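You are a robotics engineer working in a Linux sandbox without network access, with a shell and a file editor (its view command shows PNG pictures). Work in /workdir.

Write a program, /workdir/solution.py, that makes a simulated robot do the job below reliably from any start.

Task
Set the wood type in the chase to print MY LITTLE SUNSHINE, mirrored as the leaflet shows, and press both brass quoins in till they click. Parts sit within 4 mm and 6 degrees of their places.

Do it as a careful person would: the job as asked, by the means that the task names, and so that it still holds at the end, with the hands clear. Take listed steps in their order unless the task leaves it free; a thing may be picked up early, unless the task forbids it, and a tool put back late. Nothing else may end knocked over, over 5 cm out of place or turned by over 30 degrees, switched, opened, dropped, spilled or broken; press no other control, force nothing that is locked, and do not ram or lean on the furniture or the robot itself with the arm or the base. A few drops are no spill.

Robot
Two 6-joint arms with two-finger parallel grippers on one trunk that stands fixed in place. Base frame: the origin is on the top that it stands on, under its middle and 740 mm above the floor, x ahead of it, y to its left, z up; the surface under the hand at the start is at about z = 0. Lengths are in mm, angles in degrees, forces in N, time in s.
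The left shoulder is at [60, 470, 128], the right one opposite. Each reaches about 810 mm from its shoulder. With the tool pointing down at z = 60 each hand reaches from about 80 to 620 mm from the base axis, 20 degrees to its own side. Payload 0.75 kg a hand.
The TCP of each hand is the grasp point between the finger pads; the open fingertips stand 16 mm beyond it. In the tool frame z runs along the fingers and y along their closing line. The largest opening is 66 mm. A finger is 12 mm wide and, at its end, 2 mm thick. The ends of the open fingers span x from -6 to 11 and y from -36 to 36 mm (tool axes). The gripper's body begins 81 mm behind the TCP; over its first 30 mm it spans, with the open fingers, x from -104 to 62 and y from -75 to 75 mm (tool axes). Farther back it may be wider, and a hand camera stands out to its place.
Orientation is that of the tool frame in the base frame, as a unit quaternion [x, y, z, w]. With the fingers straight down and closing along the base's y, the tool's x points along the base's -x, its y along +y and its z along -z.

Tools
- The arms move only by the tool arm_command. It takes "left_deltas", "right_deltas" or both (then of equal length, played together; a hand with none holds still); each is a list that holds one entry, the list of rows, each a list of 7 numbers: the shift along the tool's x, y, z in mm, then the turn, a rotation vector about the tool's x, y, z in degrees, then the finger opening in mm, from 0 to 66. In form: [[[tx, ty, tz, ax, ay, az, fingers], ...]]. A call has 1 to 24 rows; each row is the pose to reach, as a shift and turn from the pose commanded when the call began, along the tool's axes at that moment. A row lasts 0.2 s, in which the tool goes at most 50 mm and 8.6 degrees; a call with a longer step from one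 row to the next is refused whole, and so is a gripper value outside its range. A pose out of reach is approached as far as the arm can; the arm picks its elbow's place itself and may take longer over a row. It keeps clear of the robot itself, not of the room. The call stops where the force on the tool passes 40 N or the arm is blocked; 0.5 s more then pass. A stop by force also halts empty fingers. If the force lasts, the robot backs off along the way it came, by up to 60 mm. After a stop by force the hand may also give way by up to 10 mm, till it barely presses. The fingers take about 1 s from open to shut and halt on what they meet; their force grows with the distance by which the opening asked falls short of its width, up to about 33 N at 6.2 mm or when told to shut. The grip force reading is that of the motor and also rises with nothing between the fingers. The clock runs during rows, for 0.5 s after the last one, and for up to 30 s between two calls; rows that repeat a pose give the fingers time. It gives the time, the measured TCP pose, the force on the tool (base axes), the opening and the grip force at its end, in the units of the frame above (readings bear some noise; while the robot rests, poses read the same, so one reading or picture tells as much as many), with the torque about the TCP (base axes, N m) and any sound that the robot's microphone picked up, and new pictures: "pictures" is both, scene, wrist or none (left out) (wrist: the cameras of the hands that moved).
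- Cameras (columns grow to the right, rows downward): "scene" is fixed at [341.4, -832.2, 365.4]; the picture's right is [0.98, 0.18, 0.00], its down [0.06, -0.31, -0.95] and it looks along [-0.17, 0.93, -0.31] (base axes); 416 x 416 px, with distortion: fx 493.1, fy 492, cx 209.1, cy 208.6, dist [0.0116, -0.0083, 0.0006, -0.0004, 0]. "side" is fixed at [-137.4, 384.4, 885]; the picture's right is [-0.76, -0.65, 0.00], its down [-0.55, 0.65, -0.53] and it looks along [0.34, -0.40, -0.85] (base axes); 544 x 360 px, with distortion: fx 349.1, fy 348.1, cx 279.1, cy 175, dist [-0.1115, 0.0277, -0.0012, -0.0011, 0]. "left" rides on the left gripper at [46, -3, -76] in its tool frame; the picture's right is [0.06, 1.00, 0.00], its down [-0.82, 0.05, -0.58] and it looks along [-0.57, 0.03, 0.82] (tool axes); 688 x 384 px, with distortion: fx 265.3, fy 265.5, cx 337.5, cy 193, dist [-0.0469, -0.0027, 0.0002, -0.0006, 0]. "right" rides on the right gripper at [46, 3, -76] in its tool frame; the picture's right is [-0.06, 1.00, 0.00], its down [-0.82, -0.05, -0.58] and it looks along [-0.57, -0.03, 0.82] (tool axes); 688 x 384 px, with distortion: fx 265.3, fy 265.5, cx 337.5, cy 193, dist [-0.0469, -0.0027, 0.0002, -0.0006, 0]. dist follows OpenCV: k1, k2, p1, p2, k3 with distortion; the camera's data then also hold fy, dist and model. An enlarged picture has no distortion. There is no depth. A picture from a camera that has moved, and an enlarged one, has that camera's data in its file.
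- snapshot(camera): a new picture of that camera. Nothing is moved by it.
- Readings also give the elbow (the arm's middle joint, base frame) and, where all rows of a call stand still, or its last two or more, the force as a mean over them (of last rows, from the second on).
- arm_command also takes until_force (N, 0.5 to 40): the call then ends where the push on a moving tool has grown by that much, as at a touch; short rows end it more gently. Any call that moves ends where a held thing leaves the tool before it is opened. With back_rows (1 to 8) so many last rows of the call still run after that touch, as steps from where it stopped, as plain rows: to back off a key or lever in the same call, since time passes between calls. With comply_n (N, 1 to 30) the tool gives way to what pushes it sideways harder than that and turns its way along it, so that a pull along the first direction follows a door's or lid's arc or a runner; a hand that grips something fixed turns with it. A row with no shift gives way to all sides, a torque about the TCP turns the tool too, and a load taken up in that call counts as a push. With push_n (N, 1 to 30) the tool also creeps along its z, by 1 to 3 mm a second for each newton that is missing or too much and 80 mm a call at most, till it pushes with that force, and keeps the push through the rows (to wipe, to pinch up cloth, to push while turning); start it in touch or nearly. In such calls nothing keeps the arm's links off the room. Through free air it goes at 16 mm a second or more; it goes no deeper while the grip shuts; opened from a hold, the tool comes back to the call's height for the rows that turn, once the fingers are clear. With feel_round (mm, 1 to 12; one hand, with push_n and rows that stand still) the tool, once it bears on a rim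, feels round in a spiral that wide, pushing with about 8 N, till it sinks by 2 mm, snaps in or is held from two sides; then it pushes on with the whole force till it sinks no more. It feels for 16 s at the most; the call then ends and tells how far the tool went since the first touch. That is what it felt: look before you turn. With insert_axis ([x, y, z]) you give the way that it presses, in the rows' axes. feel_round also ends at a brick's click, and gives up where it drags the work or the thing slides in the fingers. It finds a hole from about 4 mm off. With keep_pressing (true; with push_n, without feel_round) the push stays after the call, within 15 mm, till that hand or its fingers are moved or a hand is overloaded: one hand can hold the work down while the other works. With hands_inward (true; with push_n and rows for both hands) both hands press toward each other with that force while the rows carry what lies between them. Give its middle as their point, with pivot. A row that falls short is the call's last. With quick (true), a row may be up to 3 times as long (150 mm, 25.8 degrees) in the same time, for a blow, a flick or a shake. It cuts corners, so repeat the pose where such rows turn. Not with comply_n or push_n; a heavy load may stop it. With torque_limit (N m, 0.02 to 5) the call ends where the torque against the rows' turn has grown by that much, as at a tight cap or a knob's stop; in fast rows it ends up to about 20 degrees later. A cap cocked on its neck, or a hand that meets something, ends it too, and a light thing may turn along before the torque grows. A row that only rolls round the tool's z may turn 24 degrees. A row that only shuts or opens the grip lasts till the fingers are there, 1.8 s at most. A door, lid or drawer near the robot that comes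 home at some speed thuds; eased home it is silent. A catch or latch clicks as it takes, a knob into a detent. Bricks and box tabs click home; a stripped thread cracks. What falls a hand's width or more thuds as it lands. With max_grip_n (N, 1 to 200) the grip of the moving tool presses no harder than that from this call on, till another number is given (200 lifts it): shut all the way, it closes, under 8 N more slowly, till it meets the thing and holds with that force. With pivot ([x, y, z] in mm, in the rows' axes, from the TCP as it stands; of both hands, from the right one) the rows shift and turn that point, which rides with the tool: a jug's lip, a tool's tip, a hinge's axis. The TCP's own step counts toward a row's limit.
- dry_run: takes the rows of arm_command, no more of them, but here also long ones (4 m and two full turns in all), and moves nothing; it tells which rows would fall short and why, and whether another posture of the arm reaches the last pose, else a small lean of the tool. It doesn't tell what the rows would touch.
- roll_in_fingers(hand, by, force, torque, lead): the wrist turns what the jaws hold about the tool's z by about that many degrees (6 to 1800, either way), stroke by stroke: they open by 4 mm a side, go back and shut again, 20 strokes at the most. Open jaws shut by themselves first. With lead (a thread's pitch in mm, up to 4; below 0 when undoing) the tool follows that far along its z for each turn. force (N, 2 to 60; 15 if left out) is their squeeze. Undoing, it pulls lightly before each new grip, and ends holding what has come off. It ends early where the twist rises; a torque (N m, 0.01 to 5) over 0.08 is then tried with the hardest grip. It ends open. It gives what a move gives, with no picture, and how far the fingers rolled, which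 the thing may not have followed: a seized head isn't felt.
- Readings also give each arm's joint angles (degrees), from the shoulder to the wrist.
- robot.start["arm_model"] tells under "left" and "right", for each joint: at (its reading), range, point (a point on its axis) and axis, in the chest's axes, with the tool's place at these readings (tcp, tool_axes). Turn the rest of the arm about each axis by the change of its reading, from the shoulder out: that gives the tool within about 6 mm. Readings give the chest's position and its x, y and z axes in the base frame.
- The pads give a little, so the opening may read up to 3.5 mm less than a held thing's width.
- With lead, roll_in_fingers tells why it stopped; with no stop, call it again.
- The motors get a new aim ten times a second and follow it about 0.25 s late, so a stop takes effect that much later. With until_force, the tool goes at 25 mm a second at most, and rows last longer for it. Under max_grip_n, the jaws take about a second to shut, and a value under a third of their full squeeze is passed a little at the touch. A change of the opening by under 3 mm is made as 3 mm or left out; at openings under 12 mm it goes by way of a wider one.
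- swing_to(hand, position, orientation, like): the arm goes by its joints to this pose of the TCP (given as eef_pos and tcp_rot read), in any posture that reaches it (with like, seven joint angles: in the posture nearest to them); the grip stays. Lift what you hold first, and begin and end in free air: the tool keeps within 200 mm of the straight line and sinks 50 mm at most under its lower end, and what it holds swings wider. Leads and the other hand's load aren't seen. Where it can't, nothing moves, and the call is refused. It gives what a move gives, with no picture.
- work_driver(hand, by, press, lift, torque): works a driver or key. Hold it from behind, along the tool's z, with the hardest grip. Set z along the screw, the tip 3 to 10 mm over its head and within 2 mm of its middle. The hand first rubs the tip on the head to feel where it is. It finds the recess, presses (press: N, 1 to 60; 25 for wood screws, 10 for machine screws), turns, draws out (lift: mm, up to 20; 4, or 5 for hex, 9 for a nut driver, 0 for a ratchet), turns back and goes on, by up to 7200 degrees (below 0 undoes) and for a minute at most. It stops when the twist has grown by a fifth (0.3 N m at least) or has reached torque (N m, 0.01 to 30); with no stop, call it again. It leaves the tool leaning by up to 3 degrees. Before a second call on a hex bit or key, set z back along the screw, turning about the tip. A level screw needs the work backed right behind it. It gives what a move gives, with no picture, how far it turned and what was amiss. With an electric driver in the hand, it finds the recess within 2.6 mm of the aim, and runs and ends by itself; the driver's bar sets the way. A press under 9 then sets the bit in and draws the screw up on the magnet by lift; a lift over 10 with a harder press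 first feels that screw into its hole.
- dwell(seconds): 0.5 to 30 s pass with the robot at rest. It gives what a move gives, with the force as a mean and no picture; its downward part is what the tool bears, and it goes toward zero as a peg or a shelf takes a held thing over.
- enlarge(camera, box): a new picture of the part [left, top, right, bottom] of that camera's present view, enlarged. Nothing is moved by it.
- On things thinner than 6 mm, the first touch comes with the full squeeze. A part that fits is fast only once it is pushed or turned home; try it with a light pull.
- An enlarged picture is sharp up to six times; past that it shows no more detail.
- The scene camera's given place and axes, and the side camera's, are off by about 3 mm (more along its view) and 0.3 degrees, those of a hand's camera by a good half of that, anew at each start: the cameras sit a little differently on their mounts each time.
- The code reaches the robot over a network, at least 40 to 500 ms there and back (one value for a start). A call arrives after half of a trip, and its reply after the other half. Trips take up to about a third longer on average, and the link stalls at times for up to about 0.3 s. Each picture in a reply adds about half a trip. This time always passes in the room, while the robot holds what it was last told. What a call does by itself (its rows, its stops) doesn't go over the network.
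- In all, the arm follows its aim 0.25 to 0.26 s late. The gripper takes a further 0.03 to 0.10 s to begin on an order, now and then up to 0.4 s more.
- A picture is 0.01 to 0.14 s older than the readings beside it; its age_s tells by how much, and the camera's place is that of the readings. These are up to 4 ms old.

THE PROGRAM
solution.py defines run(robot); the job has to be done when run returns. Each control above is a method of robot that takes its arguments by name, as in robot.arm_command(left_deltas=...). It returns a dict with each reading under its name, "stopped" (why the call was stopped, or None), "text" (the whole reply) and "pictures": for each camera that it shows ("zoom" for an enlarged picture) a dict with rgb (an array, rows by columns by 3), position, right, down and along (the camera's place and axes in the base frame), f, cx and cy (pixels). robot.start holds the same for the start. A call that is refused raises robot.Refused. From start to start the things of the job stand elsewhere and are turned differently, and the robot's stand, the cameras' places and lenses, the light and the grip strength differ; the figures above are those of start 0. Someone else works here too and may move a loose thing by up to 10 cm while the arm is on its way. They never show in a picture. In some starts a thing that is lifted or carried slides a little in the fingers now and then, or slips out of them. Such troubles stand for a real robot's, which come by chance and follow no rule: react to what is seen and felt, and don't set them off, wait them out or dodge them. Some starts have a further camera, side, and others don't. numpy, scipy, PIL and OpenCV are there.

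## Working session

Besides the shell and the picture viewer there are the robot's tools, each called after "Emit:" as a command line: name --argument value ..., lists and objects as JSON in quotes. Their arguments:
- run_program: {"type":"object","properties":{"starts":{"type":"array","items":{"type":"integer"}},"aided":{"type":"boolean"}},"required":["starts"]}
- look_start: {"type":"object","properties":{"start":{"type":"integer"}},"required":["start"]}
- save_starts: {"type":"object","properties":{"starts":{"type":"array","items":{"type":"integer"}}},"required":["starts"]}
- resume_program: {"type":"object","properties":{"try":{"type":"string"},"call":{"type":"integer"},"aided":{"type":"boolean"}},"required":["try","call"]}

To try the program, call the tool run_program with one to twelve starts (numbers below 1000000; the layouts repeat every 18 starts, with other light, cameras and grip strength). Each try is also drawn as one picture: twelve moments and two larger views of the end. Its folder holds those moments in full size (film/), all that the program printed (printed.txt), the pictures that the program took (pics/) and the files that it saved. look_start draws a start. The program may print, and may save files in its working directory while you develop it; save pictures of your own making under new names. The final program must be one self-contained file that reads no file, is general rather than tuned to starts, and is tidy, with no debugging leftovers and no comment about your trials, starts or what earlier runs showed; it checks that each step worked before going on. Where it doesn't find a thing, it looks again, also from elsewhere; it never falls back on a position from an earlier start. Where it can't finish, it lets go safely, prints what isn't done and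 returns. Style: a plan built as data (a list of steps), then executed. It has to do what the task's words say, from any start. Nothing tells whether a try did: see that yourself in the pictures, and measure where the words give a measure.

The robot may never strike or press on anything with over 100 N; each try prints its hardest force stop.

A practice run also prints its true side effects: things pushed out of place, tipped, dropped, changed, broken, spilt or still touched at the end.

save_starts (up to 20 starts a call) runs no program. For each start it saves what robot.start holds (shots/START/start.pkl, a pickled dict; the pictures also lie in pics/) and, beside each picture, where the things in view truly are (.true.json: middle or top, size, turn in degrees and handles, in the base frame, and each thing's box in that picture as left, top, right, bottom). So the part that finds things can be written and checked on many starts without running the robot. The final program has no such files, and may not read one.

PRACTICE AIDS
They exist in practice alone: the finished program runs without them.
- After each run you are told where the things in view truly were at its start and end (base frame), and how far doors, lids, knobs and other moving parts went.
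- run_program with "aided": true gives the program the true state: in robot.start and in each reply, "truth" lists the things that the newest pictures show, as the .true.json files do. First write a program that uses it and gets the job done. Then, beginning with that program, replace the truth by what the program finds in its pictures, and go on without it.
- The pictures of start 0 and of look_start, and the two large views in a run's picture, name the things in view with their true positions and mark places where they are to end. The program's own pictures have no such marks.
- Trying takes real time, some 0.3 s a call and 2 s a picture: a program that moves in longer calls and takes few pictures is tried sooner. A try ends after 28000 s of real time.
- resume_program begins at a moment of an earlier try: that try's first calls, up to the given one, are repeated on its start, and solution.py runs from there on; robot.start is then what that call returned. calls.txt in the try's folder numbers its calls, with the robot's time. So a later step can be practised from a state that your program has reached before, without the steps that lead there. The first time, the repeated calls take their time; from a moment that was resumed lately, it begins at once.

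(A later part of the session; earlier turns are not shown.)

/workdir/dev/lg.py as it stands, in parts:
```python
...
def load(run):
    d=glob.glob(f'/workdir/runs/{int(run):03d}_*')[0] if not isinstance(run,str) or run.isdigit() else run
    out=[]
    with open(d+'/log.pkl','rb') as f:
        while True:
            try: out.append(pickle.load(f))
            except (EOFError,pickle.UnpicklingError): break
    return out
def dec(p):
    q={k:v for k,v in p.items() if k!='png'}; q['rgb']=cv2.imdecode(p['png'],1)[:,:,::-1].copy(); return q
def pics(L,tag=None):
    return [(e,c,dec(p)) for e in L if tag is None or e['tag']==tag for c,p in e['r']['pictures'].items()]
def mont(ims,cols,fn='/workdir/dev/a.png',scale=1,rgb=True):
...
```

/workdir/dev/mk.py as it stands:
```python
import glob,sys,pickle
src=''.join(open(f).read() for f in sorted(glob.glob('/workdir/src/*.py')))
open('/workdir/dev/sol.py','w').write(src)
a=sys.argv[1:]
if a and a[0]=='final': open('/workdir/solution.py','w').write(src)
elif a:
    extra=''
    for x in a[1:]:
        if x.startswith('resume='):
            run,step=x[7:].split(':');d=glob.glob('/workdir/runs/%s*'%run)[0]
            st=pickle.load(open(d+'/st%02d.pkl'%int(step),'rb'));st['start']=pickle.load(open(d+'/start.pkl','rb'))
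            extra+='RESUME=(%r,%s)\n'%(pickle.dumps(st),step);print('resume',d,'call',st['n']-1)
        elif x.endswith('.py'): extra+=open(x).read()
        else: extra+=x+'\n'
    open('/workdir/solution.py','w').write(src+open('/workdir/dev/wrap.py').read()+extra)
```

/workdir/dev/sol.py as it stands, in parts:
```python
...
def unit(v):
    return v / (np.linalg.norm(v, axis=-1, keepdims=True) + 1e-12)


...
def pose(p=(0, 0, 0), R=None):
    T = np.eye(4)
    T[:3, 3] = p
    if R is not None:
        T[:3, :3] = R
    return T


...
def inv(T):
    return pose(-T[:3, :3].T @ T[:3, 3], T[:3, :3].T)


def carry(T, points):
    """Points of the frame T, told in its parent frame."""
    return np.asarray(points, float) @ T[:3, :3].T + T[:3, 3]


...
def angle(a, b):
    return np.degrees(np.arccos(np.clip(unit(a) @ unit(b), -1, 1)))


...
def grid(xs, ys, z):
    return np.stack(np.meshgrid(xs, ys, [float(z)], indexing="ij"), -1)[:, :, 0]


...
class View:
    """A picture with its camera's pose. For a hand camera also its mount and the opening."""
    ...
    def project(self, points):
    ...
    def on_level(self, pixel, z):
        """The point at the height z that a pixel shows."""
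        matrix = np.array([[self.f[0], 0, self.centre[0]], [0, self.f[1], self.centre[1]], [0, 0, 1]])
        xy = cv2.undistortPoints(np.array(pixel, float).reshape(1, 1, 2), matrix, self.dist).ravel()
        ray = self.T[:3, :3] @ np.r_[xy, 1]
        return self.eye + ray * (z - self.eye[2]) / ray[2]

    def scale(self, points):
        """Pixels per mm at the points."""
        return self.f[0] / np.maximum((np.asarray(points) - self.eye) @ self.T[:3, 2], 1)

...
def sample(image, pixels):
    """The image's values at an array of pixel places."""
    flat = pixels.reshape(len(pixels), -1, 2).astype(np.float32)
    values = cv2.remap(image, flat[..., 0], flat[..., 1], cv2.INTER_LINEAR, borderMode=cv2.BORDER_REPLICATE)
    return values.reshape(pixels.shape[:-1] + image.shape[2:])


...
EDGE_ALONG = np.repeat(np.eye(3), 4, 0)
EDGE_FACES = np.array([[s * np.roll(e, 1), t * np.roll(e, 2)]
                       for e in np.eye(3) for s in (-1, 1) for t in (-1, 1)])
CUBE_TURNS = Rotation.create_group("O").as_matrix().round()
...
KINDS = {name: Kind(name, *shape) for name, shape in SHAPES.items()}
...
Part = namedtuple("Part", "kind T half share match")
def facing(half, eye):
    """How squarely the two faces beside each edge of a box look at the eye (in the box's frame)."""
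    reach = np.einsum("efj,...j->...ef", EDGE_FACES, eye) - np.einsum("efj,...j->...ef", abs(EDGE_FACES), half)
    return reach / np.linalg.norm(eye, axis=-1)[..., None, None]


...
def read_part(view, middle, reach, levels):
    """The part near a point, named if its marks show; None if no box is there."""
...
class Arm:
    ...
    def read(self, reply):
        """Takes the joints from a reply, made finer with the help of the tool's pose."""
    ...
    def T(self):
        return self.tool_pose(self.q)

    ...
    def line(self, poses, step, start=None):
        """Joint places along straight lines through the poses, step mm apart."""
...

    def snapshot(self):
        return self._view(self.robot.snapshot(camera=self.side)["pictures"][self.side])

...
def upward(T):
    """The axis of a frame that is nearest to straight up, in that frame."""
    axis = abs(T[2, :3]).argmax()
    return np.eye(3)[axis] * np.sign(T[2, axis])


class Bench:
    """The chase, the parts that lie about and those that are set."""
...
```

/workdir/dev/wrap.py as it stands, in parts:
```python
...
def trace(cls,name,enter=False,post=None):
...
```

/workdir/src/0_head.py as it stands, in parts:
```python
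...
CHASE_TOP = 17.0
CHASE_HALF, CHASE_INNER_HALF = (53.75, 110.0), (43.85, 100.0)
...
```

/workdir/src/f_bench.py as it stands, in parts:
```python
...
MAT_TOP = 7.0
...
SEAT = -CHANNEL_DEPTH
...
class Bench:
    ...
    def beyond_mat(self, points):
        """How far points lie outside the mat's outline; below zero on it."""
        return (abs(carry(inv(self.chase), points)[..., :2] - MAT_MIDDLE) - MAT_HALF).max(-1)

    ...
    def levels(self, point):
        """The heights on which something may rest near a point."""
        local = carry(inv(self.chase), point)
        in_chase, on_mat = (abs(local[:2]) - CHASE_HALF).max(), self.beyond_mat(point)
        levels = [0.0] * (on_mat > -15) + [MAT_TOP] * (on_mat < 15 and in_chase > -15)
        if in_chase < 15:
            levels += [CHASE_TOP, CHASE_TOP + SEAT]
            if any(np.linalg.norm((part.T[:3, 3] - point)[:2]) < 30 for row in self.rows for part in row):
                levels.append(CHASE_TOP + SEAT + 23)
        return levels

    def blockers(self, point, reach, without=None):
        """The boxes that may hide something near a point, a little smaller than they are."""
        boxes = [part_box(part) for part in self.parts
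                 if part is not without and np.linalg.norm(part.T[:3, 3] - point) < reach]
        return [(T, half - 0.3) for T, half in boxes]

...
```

Emit:
run_program --starts '[7]'

```text
start 7: the program ran to its end; ended at 116 s after 55 calls; force stops 0; side effects: none; picture: runs/008_start7/film.png
truly, at the start (base frame, mm): letter m type block middle [382.0, -358.0, 10.0], turned -62.0 degrees; letter y type block middle [462.0, 66.0, 19.0], turned -39.0 degrees; blank spacing block middle [283.0, -255.0, 17.0], turned -49.0 degrees; letter l type block middle [178.0, 161.0, 19.0], turned -108.0 degrees; letter i type block middle [237.0, 359.0, 12.0], turned 45.0 degrees; letter t type block middle [371.0, -233.0, 19.0], turned 17.0 degrees; letter t type block middle [443.0, 129.0, 19.0], turned -20.0 degrees; letter l type block middle [244.0, 278.0, 19.0], turned -16.0 degrees; letter e type block middle [433.0, -94.0, 19.0], turned -80.0 degrees; letter s type block middle [392.0, -26.0, 19.0], turned -108.0 degrees; letter u type block middle [290.0, 356.0, 8.0], turned -4.0 degrees; letter n type block middle [118.0, -58.0, 12.0], turned 137.0 degrees; letter s type block middle [408.0, -187.0, 19.0], turned 79.0 degrees; letter h type block middle [392.0, 307.0, 19.0], turned 63.0 degrees; letter i type block middle [344.0, -47.0, 19.0], turned 78.0 degrees; letter n type block middle [300.0, -335.0, 19.0], turned -149.0 degrees
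truly, at the end (base frame, mm): letter m type block middle [382.0, -358.0, 10.0], turned -62.0 degrees; letter y type block middle [462.0, 66.0, 19.0], turned -39.0 degrees; blank spacing block middle [283.0, -255.0, 17.0], turned -49.0 degrees; letter l type block middle [178.0, 161.0, 19.0], turned -108.0 degrees; letter i type block middle [237.0, 359.0, 12.0], turned 45.0 degrees; letter t type block middle [371.0, -233.0, 19.0], turned 17.0 degrees; letter t type block middle [443.0, 129.0, 19.0], turned -20.0 degrees; letter l type block middle [244.0, 278.0, 19.0], turned -16.0 degrees; letter e type block middle [433.0, -94.0, 19.0], turned -80.0 degrees; letter s type block middle [392.0, -26.0, 19.0], turned -108.0 degrees; letter u type block middle [290.0, 356.0, 8.0], turned -4.0 degrees; letter n type block middle [118.0, -58.0, 12.0], turned 137.0 degrees; letter s type block middle [408.0, -187.0, 19.0], turned 79.0 degrees; letter h type block middle [392.0, 307.0, 19.0], turned 63.0 degrees; letter i type block middle [344.0, -47.0, 19.0], turned 78.0 degrees; letter n type block middle [300.0, -335.0, 19.0], turned -149.0 degrees
^^^^^^^^^^^
  File "solution.py", line 1712, in g
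    try: r=f(self,*a,**k)
           ~^^^^^^^^^^^^^
  File "solution.py", line 1282, in survey
    self.scan(arm)
    ~~~~~~~~~^^^^^
  File "solution.py", line 1712, in g
    try: r=f(self,*a,**k)
           ~^^^^^^^^^^^^^
  File "solution.py", line 1251, in scan
    part, _ = self.observe(arm, points[best], 11)
              ~~~~~~~~~~~~^^^^^^^^^^^^^^^^^^^^^^^
  File "solution.py", line 1712, in g
    try: r=f(self,*a,**k)
           ~^^^^^^^^^^^^^
  File "solution.py", line 1218, in observe
    part = read_part(view, point, reach, bench.levels(point))
                                         ~~~~~~~~~~~~^^^^^^^
  File "solution.py", line 1018, in levels
    levels = [0.0] * (on_mat > -15) + [MAT_TOP] * (on_mat < 15 and in_chase > -15)
             ~~~~~~^~~~~~~~~~~~~~~~
TypeError: can't multiply sequence by non-int of type 'numpy.bool'
```

```bash
cd /workdir; wc -l src/*; cut -c1-200 runs/008_start7/trace.txt | head -30; python - <<'E'
s=open('/workdir/src/f_bench.py').read()
a=s.index("        local = carry(inv(self.chase), point)\n");b=s.index("    def blockers")
s=s[:a]+'''        off_chase = (abs(carry(inv(self.chase), point)[:2]) - CHASE_HALF).max()
        off_mat = self.beyond_mat(point)
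        off_type = min((np.linalg.norm((part.T[:3, 3] - point)[:2]) for part in sum(self.rows, [])), default=np.inf)
        levels = {0.0: off_mat > -15, MAT_TOP: off_mat < 15 and off_chase > -15, CHASE_TOP: off_chase < 15,
                  CHASE_TOP + SEAT: off_chase < 0, CHASE_TOP + SEAT + 23: off_type < 25}
        return [level for level, possible in levels.items() if possible]

'''+s[b:]
open('/workdir/src/f_bench.py','w').write(s)
E
cd dev;python mk.py dev 'EDIT=lambda p:p[:4]+p[-1:]'
```

```text
   48 src/0_head.py
  150 src/a_geometry.py
  144 src/b_view.py
  134 src/c_chase.py
  266 src/d_parts.py
  198 src/e_arm.py
  122 src/f_bench.py
  264 src/g_look.py
  345 src/h_job.py
 1671 total
   0    0.0  === step 0 find the chase and gauge the arms wall 0
   5    6.4  find_chase -> T[261.3  -1.2  17. ]  
  52  111.8  solve -> [0.4 0.6 0.4 0.3 0.6 0.8 0.5 0.4 0.9 0.2 0.7 3.1 0.5 0.8 0.7 0.8 0.1 0.3 0.6 0.3] 
[248.    2.1  17.    0.    0.    0.4]
[-0.7  0.   0.   3.  -0.   1.6 -0.3 -0.3 -0.3 -0.1  0.1  0.1  0.  -0.1 -0.2  0.   0.  -0. ]
[ 0.5  0.2  0.4 -2.2  0.6 -1.9  1.5 -0.4 -0.8 -0.   0.2  0.1 -0.   0.1 -0.2 -0.   0.   0. ] 
  52  111.8  === step 1 find the parts wall 98
  52  111.8  survey f
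  53  115.7   scan left
Traceback (most recent call last):
  File "solution.py", line 1762, in run
    try: _run(REC)
         ~~~~^^^^^
  File "solution.py", line 1667, in run
    action(job, *arguments)
    ~~~~~~^^^^^^^^^^^^^^^^^
  File "solution.py", line 1758, in step
    pickle.dump(dict(job=state(job),n=REC.n),open('st%02d.pkl'%i,'wb'));say('=== step',i,t,'wall %.0f'%(time.time()-T0));return a(job,*args)
                                                                                                                                ~^^^^^^^^^^^
  File "solution.py", line 1388, in take_stock
    self.survey(lambda: False)
    ~~~~~~~~~~~^^^^^^^^^^^^^^^
  File "solution.py", line 1712, in g
    try: r=f(self,*a,**k)
           ~^^^^^^^^^^^^^
  File "solution.py", line 1282, in survey
    self.scan(arm)
    ~~~~~~~~~^^^^^
  File "solution.py", line 1712, in g
    try: r=f(self,*a,**k)
```

Emit:
run_program --starts '[7]'

```text
start 7: the program ran to its end; ended at 238 s after 209 calls; force stops 0; side effects: none; picture: runs/009_start7/film.png
truly, at the start (base frame, mm): letter m type block middle [382.0, -358.0, 10.0], turned -62.0 degrees; letter y type block middle [462.0, 66.0, 19.0], turned -39.0 degrees; blank spacing block middle [283.0, -255.0, 17.0], turned -49.0 degrees; letter l type block middle [178.0, 161.0, 19.0], turned -108.0 degrees; letter i type block middle [237.0, 359.0, 12.0], turned 45.0 degrees; letter t type block middle [371.0, -233.0, 19.0], turned 17.0 degrees; letter t type block middle [443.0, 129.0, 19.0], turned -20.0 degrees; letter l type block middle [244.0, 278.0, 19.0], turned -16.0 degrees; letter e type block middle [433.0, -94.0, 19.0], turned -80.0 degrees; letter s type block middle [392.0, -26.0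, 19.0], turned -108.0 degrees; letter u type block middle [290.0, 356.0, 8.0], turned -4.0 degrees; letter n type block middle [118.0, -58.0, 12.0], turned 137.0 degrees; letter s type block middle [408.0, -187.0, 19.0], turned 79.0 degrees; letter h type block middle [392.0, 307.0, 19.0], turned 63.0 degrees; letter i type block middle [344.0, -47.0, 19.0], turned 78.0 degrees; letter n type block middle [300.0, -335.0, 19.0], turned -149.0 degrees
truly, at the end (base frame, mm): letter m type block middle [382.0, -358.0, 10.0], turned -62.0 degrees; letter y type block middle [462.0, 66.0, 19.0], turned -39.0 degrees; blank spacing block middle [283.0, -255.0, 17.0], turned -49.0 degrees; letter l type block middle [178.0, 161.0, 19.0], turned -108.0 degrees; letter i type block middle [237.0, 359.0, 12.0], turned 45.0 degrees; letter t type block middle [371.0, -233.0, 19.0], turned 17.0 degrees; letter t type block middle [443.0, 129.0, 19.0], turned -20.0 degrees; letter l type block middle [244.0, 278.0, 19.0], turned -16.0 degrees; letter e type block middle [433.0, -94.0, 19.0], turned -80.0 degrees; letter s type block middle [392.0, -26.0, 19.0], turned -108.0 degrees; letter u type block middle [290.0, 356.0, 8.0], turned -4.0 degrees; letter n type block middle [118.0, -58.0, 12.0], turned 137.0 degrees; letter s type block middle [408.0, -187.0, 19.0], turned 79.0 degrees; letter h type block middle [392.0, 307.0, 19.0], turned 63.0 degrees; letter i type block middle [344.0, -47.0, 19.0], turned 78.0 degrees; letter n type block middle [300.0, -335.0, 19.0], turned -149.0 degrees
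                                                                                                     ~^^^^^^^^^^^
  File "solution.py", line 1386, in take_stock
    self.survey(lambda: False)
    ~~~~~~~~~~~^^^^^^^^^^^^^^^
  File "solution.py", line 1710, in g
    try: r=f(self,*a,**k)
           ~^^^^^^^^^^^^^
  File "solution.py", line 1279, in survey
    self.travel(arm, T, WIDE_OPEN)
    ~~~~~~~~~~~^^^^^^^^^^^^^^^^^^^
  File "solution.py", line 1138, in travel
    arm.follow(best, grip, rest=3)
    ~~~~~~~~~~^^^^^^^^^^^^^^^^^^^^
  File "solution.py", line 840, in follow
    self.send(aims + aims[-1:] * rest, grip)
    ~~~~~~~~~^^^^^^^^^^^^^^^^^^^^^^^^^^^^^^^
  File "solution.py", line 831, in send
    raise Stopped(self.reply["stopped"])
<run_path>.Stopped: stopped in row 13 (left hand): the arm was blocked (upper arm on something outside); the commanded pose is now the measured one
```

```bash
cd /workdir; grep -v '^  File\|^    [a-z~^ ]' runs/009_start7/trace.txt | cut -c1-150 | sed -n '7,200p' | grep -v 'None V' | tail -52; grep -c 'None V' runs/009_start7/trace.txt; cd dev; python - <<'E'
from lg import *
L=load(9);print([e for e in L if e['name']=='arm_command'][-1]['r']['text'][:700])
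E
```

```text
 198  220.9    observe right [ 308.5 -330.5   15. ] 11 -> (<N [ 295.9 -333.3   20.5] tilt0 yaw-59 h s0.81 m0.84> V)  
 199  220.9    observe right [ 364. -356.   15.] 11 -> (<None [ 378.1 -354.6   10.3] tilt0 yaw-151 h[21.9 22.3 19.1] s0.82 m0.00> V)  
 200  220.9    observe right [224.5 -87.5  15. ] 11 -> (<None [ 217.6 -111.3   20.4] tilt39 yaw167 h[21.  22.  13.7] s0.84 m0.00> V)  cpu1.4
 201  220.9    observe right [ 196.  -114.5   15. ] 11 -> (<None [ 207.7 -110.7   20.1] tilt40 yaw-170 h[21.8 22.1 13.1] s0.76 m0.00> V)  cpu1.5
 202  220.9    observe right [ 164.5 -336.5   15. ] 11 -> (<None [ 170.4 -326.5   10. ] tilt13 yaw177 h[20.9 25.1 13.5] s0.76 m0.00> V)  cpu1.6
 204  220.9    observe right [112.  -84.5  15. ] 11 -> (<N [116.3 -61.7  13.1] tilt0 yaw47 h s0.70 m0.81> V)  
 206  220.9    observe right [ 278.5 -342.5   15. ] 11 -> (<N [ 298.1 -332.7   17.5] tilt2 yaw121 h s0.92 m0.83> V)  
 209  238.3   STOP stopped in row 13 (left hand): the arm was blocked (upper arm on something outside); the commanded pose is now the measured one
Traceback (most recent call last):
<run_path>.Stopped: stopped in row 13 (left hand): the arm was blocked (upper arm on something outside); the commanded pose is now the measured one
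 209  238.3  end wall 325
 209  238.3  loose <Y [455.   69.4  18.6] tilt1 yaw51 h s1.00 m0.83>
 209  238.3  loose <I [232.8 358.   12.4] tilt0 yaw136 h s0.78 m0.79>
 209  238.3  loose <None [224.   76.4  26.1] tilt2 yaw90 h[21.5 22.4 18.2] s0.87 m0.00>
 209  238.3  loose <L [239.7 278.1  19. ] tilt1 yaw74 h s0.88 m0.87>
 209  238.3  loose <None [247.2  88.9  29.7] tilt14 yaw179 h[20.6 23.  19.2] s0.85 m0.00>
 209  238.3  loose <heart [193.6 308.6  20.8] tilt1 yaw-157 h s0.98 m0.91>
 209  238.3  loose <O [376.9 162.5  18.6] tilt0 yaw-178 h s0.91 m0.97>
 209  238.3  loose <None [222.2  91.6  22. ] tilt32 yaw94 h[19.2 19.2 19.5] s0.80 m0.00>
 209  238.3  loose <None [298.1 102.1  19.8] tilt25 yaw90 h[12.6 22.1 22.3] s0.83 m0.00>
 209  238.3  loose <T [438.8 132.4  18.4] tilt0 yaw71 h s0.97 m0.97>
 209  238.3  loose <H [387.5 306.8  20.1] tilt1 yaw154 h s0.96 m0.82>
 209  238.3  loose <None [189.6 163.5  21. ] tilt45 yaw-99 h[14.7 20.7 21.7] s0.65 m0.00>
 209  238.3  loose <R [375.9 278.   23.5] tilt44 yaw0 h s0.51 m0.77>
 209  238.3  loose <None [289.9 350.2  14.5] tilt1 yaw166 h[21.2 21.2 16.4] s0.86 m0.00>
 209  238.3  loose <None [224.2 -95.3  24.2] tilt0 yaw90 h[22.4 22.3 13.2] s0.84 m0.00>
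 209  238.3  loose <None [245.9 -98.1  30. ] tilt5 yaw-179 h[23.4 22.8 14.9] s0.78 m0.00>
 209  238.3  loose <E [ 207.5 -260.3   21.2] tilt2 yaw-95 h s1.00 m0.98>
 209  238.3  loose <T [ 369.9 -230.2   18.5] tilt1 yaw107 h s0.78 m0.86>
 209  238.3  loose <None [215.  -85.6  27.5] tilt3 yaw90 h[18.2 21.2 21.8] s0.83 m0.00>
 209  238.3  loose <None [240.1 -85.5  29.3] tilt8 yaw89 h[22.  21.2 18.9] s0.83 m0.00>
 209  238.3  loose <None [275.2 -96.2  20.2] tilt13 yaw-90 h[19.6 22.  21. ] s0.85 m0.00>
 209  238.3  loose <None [203.6  92.7  23.4] tilt0 yaw-179 h[21.5 23.5 11.8] s0.72 m0.00>
 209  238.3  loose <I [339.1 -44.7  20.3] tilt1 yaw-12 h s0.89 m0.91>
 209  238.3  loose <None [448.1 -91.1  20.6] tilt24 yaw179 h[19.7 20.7 18.6] s0.65 m0.00>
 209  238.3  loose <L [175.4 158.6  19.7] tilt0 yaw-18 h s0.97 m0.87>
 209  238.3  loose <None [ 175.1 -309.3   14. ] tilt41 yaw-179 h[22.2 22.1 19.4] s0.70 m0.00>
 209  238.3  loose <None [446.4 -71.6  19.1] tilt24 yaw179 h[20.5 22.6 16. ] s0.71 m0.00>
 209  238.3  loose <None [272.3  68.5  15.1] tilt3 yaw-180 h[20.1 23.2 10.7] s0.96 m0.00>
 209  238.3  loose <None [273.   77.9  30.1] tilt29 yaw179 h[18.5 20.8 21.9] s0.88 m0.00>
 209  238.3  loose <None [272.8 -85.4  28.1] tilt7 yaw180 h[21.  22.  16.3] s0.76 m0.00>
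 209  238.3  loose <None [272.6  82.   17.8] tilt1 yaw180 h[22.4 22.2 19. ] s1.00 m0.00>
 209  238.3  loose <None [332.1 108.5  14.7] tilt1 yaw-110 h[20.4 21.5 12.4] s0.96 m0.00>
 209  238.3  loose <None [294.1 -94.   29.9] tilt11 yaw90 h[16.7 21.4 20. ] s0.78 m0.00>
 209  238.3  loose <A [317.1 212.9  18.9] tilt5 yaw3 h s0.80 m0.85>
 209  238.3  loose <None [ 282.7 -250.2   17.5] tilt1 yaw-139 h[14.1 22.  20.4] s0.98 m0.00>
 209  238.3  loose <S [390.  -23.1  17.4] tilt2 yaw-18 h s0.90 m0.87>
 209  238.3  loose <None [ 366.1 -172.6   14.9] tilt0 yaw-149 h[19.7 22.  16.5] s0.94 m0.00>
 209  238.3  loose <None [ 459.  -325.1   14. ] tilt33 yaw179 h[20.8 21.2 14.1] s0.79 m0.00>
 209  238.3  loose <E [430.9 -95.2  19.8] tilt1 yaw10 h s0.84 m0.85>
 209  238.3  loose <S [ 407.5 -185.    17.7] tilt1 yaw168 h s0.85 m0.87>
 209  238.3  loose <None [205.4 -95.1  13.2] tilt1 yaw89 h[20.7 23.2 10.9] s0.76 m0.00>
57
t: 238.3
left_eef_pos: [134.1, 351.6, 169.3]
left_tcp_rot: [0.552, 0.832, 0.032, -0.049]
left_ft_force: [4.2, 1.3, -1.3]
left_torque: [0.15, 0.0, -0.01]
left_grip_width: 66.0
left_finger_force: 0.1
left_joint angles: [59.2, -37.4, 0.0, 134.1, -0.9, 90.1, -7.8]
left_elbow: [-9.2, 585.8, 402.0]
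right_eef_pos: [244.7, -375.7, 232.3]
right_tcp_rot: [-0.019, 0.999, -0.024, 0.011]
right_ft_force: [-3.2, 0.2, -4.2]
right_torque: [0.19, -0.31, 0.02]
right_grip_width: 66.0
right_finger_force: 0.0
right_joint angles: [29.9, -28.7, 0.0, 116.4, -3.0, 92.6, 27.6]
right_elbow: [-20.1, -516.0, 419.8]
left joints allow a turn about the tool's z of: [160.0, -180.0]
the left upper arm leant on something, up t
```

View /workdir/runs/009_start7/film.png

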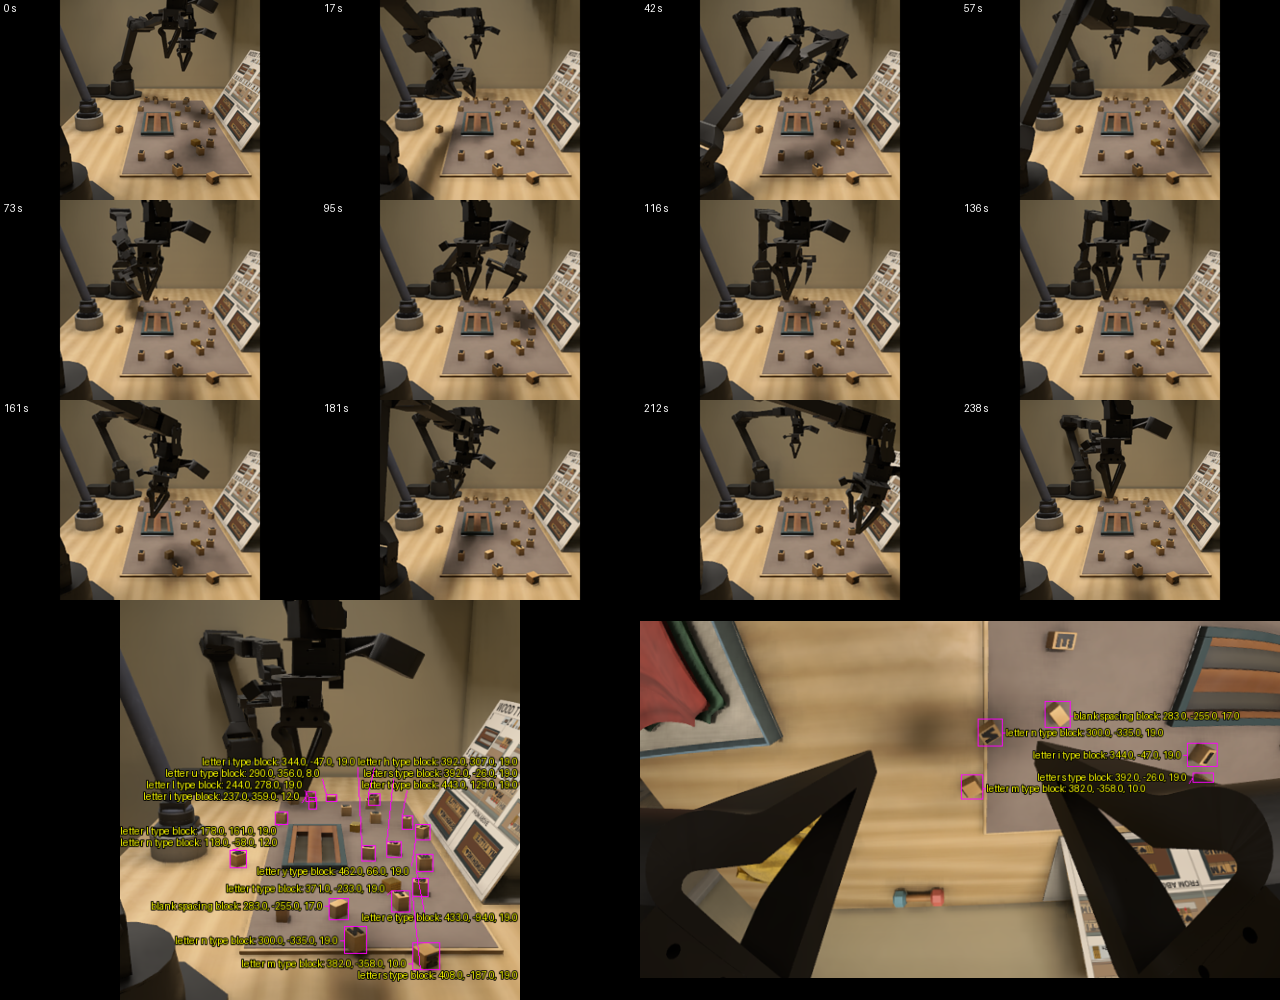

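```bash
cd /workdir/dev; cat > rl.py <<'E'
from lg import *;from sol import *
import time
np.set_printoptions(suppress=True,precision=1,linewidth=200)
def unflat(p): return None if p is None else Part(p[0] and KINDS[p[0]],*p[1:])
def rviews(run,only=None):
    L=load(run);out={}
    for a,b in zip(L,L[1:]):
        if b['name']=='view' and a['name'] in('snapshot','enlarge') and (only is None or a['n'] in only):
            v=View(dec(list(a['r']['pictures'].values())[0]));k=b['kw'];v.T,v.mount,v.opening=k['T'],k['mount'],k['opening'];v.side=k['side'];v.held=unflat(k['held']);v.zoom=a['name']=='enlarge'
            j=k['job'];v.bench=Bench(j['chase']);v.bench.loose=[unflat(p) for p in j['loose']];v.bench.rows=[[unflat(p) for p in r] for r in j['rows']];out[a['n']]=v
    return out
def drawbox(im,v,T,half,col=(0,255,0)):
    for al,f,s in zip(EDGE_ALONG,EDGE_FACES,facing(half,carry(inv(T),v.eye))):
        if s.max()>0:
            m=f.sum(0)*half;p=v.project(carry(T,[m-al*half,m+al*half]))
            cv2.line(im,*[tuple(int(x) for x in q*16) for q in p],col,1,cv2.LINE_AA,4)
def crop(im,v,m,mm=24,px=150):
    c=v.project(m);s=v.scale(m)*mm*2/px
    return cv2.warpAffine(im,np.array([[s,0,c[0]-s*px/2],[0,s,c[1]-s*px/2]]),(px,px),flags=cv2.INTER_AREA|cv2.WARP_INVERSE_MAP)
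def tile(v,m,p=None,txt='',mm=26,px=110,gain=1):
    im=v.rgb.copy() if gain==1 else np.clip(v.rgb*float(gain),0,255).astype(np.uint8)
    if p: drawbox(im,v,p.T,p.half)
    im=crop(im,v,m,mm,px);cv2.putText(im,txt,(2,11),0,.4,(255,0,0),1);return im
def sh(x): return 'None' if x is None else '<%s %s tilt%.0f h%s s%.2f m%.2f>'%(x.kind and x.kind.name,x.T[:3,3],angle(x.T[:3,:3]@upward(x.T),Z),'' if x.kind else x.half*2,x.share,x.match)
import re
def observations(run):
    d=glob.glob('/workdir/runs/%03d_*'%run)[0] if isinstance(run,int) else run
    for l in open(d+'/trace.txt'):
        m=re.match(r'\s*(\d+)\s+\S+\s+observe \w+ \[([^\]]*)\]\s*(\d*)\s*->',l)
        if m: yield int(m[1]),np.array(m[2].split(),float),int(m[3] or 9),l
E
cat > q1.py <<'E'
from rl import *
V=rviews(9);ims=[]
for n,p,r,l in observations(9):
    v=V[n]
    if (abs(carry(inv(v.bench.chase),p)[:2])-CHASE_HALF).max()<8: continue
    part=read_part(v,p,r,v.bench.levels(p))
    ims.append(tile(v,p,part,'%d %s'%(n,'' if part is None else '%s %.2f'%(part.kind.name if part.kind else '',part.share)),mm=32,px=104))
print(len(ims));mont(ims,15)
E
python q1.py
```

```text
106
```

View /workdir/dev/a.png

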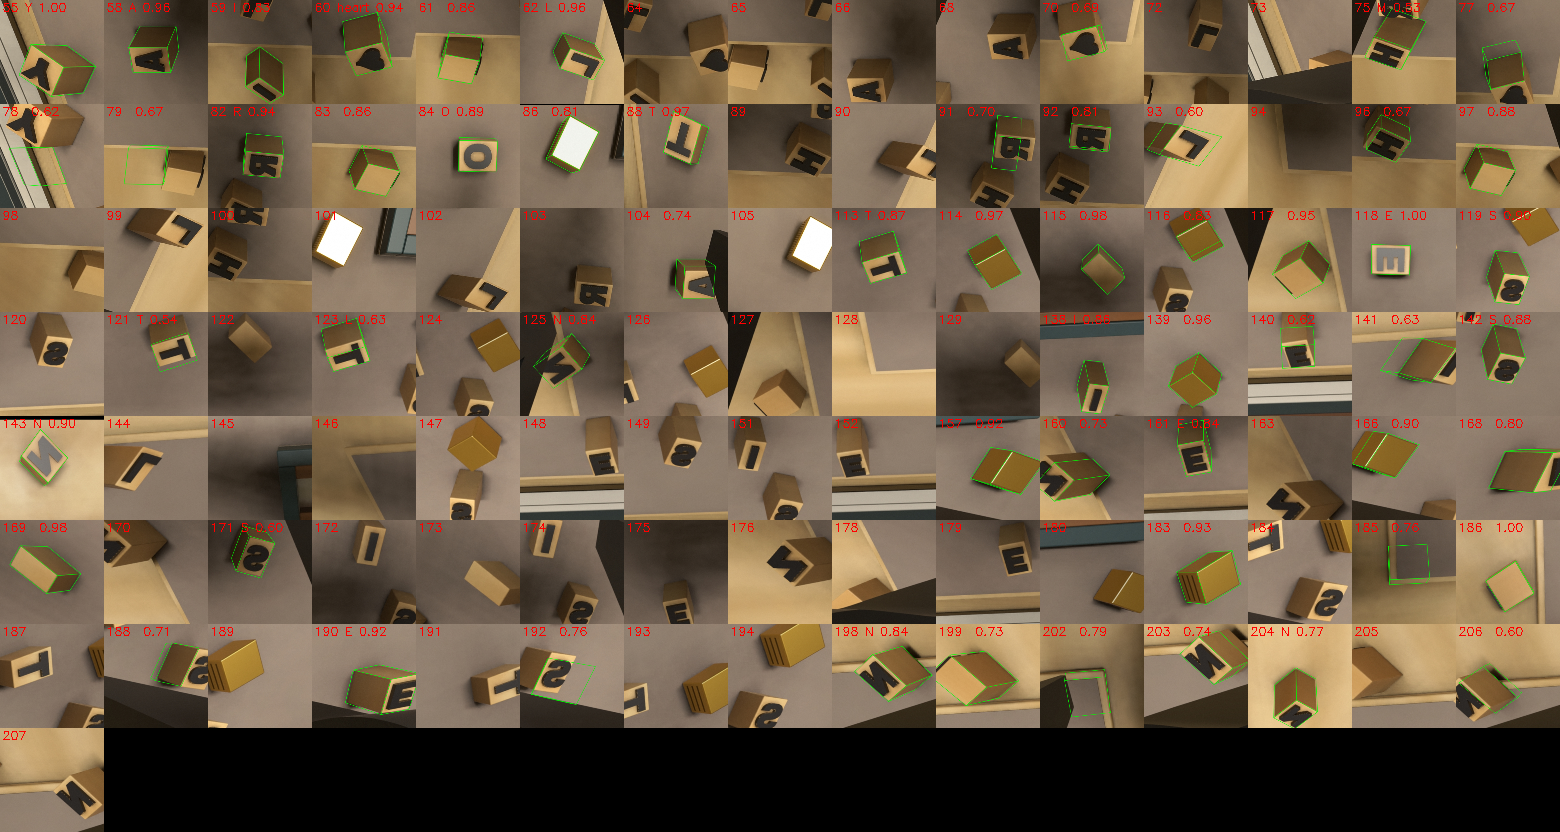

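```bash
cd /workdir/dev; cat > q2.py <<'E'
from rl import *
V=rviews(9);ims=[]
O={n:(p,r) for n,p,r,l in observations(9)}
for n in (183,189,199,117,83,55,198,75,113):
    v=V[n];p,r=O[n]
    if n==189: p=p+(v.on_level(v.project(p)+[-55,-10],15)-p)
    part=read_part(v,p,r,v.bench.levels(p));print(n,sh(part))
    if not part: continue
    for turn in CUBE_TURNS:
        T=part.T@pose(R=turn);h=abs(turn.T)@part.half
        if unit(v.eye-T[:3,3])@T[:3,2]>.35 and (part.kind and turn[2,2]==1 and turn[0,0]==1 or not part.kind and T[2,0]>.7):
            g=grid(np.arange(-12,12.01,.125),np.arange(-12,12.01,.125),h[2]+(1.5 if part.kind else 0)).transpose(1,0,2)[::-1]
            im=sample(v.rgb,v.project(carry(T,g)));ims.append(np.clip(im*(200/np.percentile(im,90)),0,255).astype(np.uint8))
            if n==183: print(h*2,(im[60:130].mean((0,2))[::2]).round().astype(int))
mont(ims,8)
E
python q2.py
```

```text
183 <None [ 366.1 -172.6   14.9] tilt0 h[19.7 22.  16.5] s0.93 m0.00>
[16.5 19.7 22. ] [106 105 105 105 104 104 103 103 102 101 100  99  98  96  95  94  93  91  90  88  86  85  83  82  81  81  80  80  80  80  80  80  80  80  80  80  80  80  80  80  80  80  80  80  80  80  80  80  80
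  79  79  79  79  79  79  79  79  79  79  79  79  79  79  79  79  79  79  79  79  79  79  79  79  79  79  79  78  76  74  72  74  83 100 123 146 161 165 157 143 129 120 116 116 116 116 116 116]
[16.5 22.  19.7] [ 78  76  75  73  71  69  67  65  63  61  59  56  53  49  44  41  41  45  51  56  58  58  58  58  58  58  58  56  48  37  28  26  32  45  56  61  62  61  61  61  61  61  61  59  51  40  31  29  36
  49  61  65  66  66  66  66  66  66  66  64  54  41  33  32  40  53  64  68  68  68  68  68  68  68  68  68  68  69  70  71  73  84 102 116 119 115 112 111 111 111 111 111 111 110 110 110 110]
189 <None [ 366.3 -172.8   15.1] tilt0 h[19.7 21.9 16.4] s0.91 m0.00>
199 <None [ 375.9 -355.2   12.1] tilt3 h[20.7 22.4 20. ] s0.73 m0.00>
117 <None [ 380.2 -353.8   10.4] tilt2 h[22.  22.  19.7] s0.95 m0.00>
83 <None [287.  356.6   8. ] tilt1 h[21.7 22.  16.4] s0.86 m0.00>
55 <Y [455.   69.4  18.6] tilt1 h s1.00 m0.83>
198 <N [ 295.8 -333.3   20.6] tilt0 h s0.84 m0.84>
75 <M [389.9 315.3  12.1] tilt2 h s0.53 m0.76>
113 <T [ 368.2 -230.5   19.8] tilt1 h s0.87 m0.89>
```

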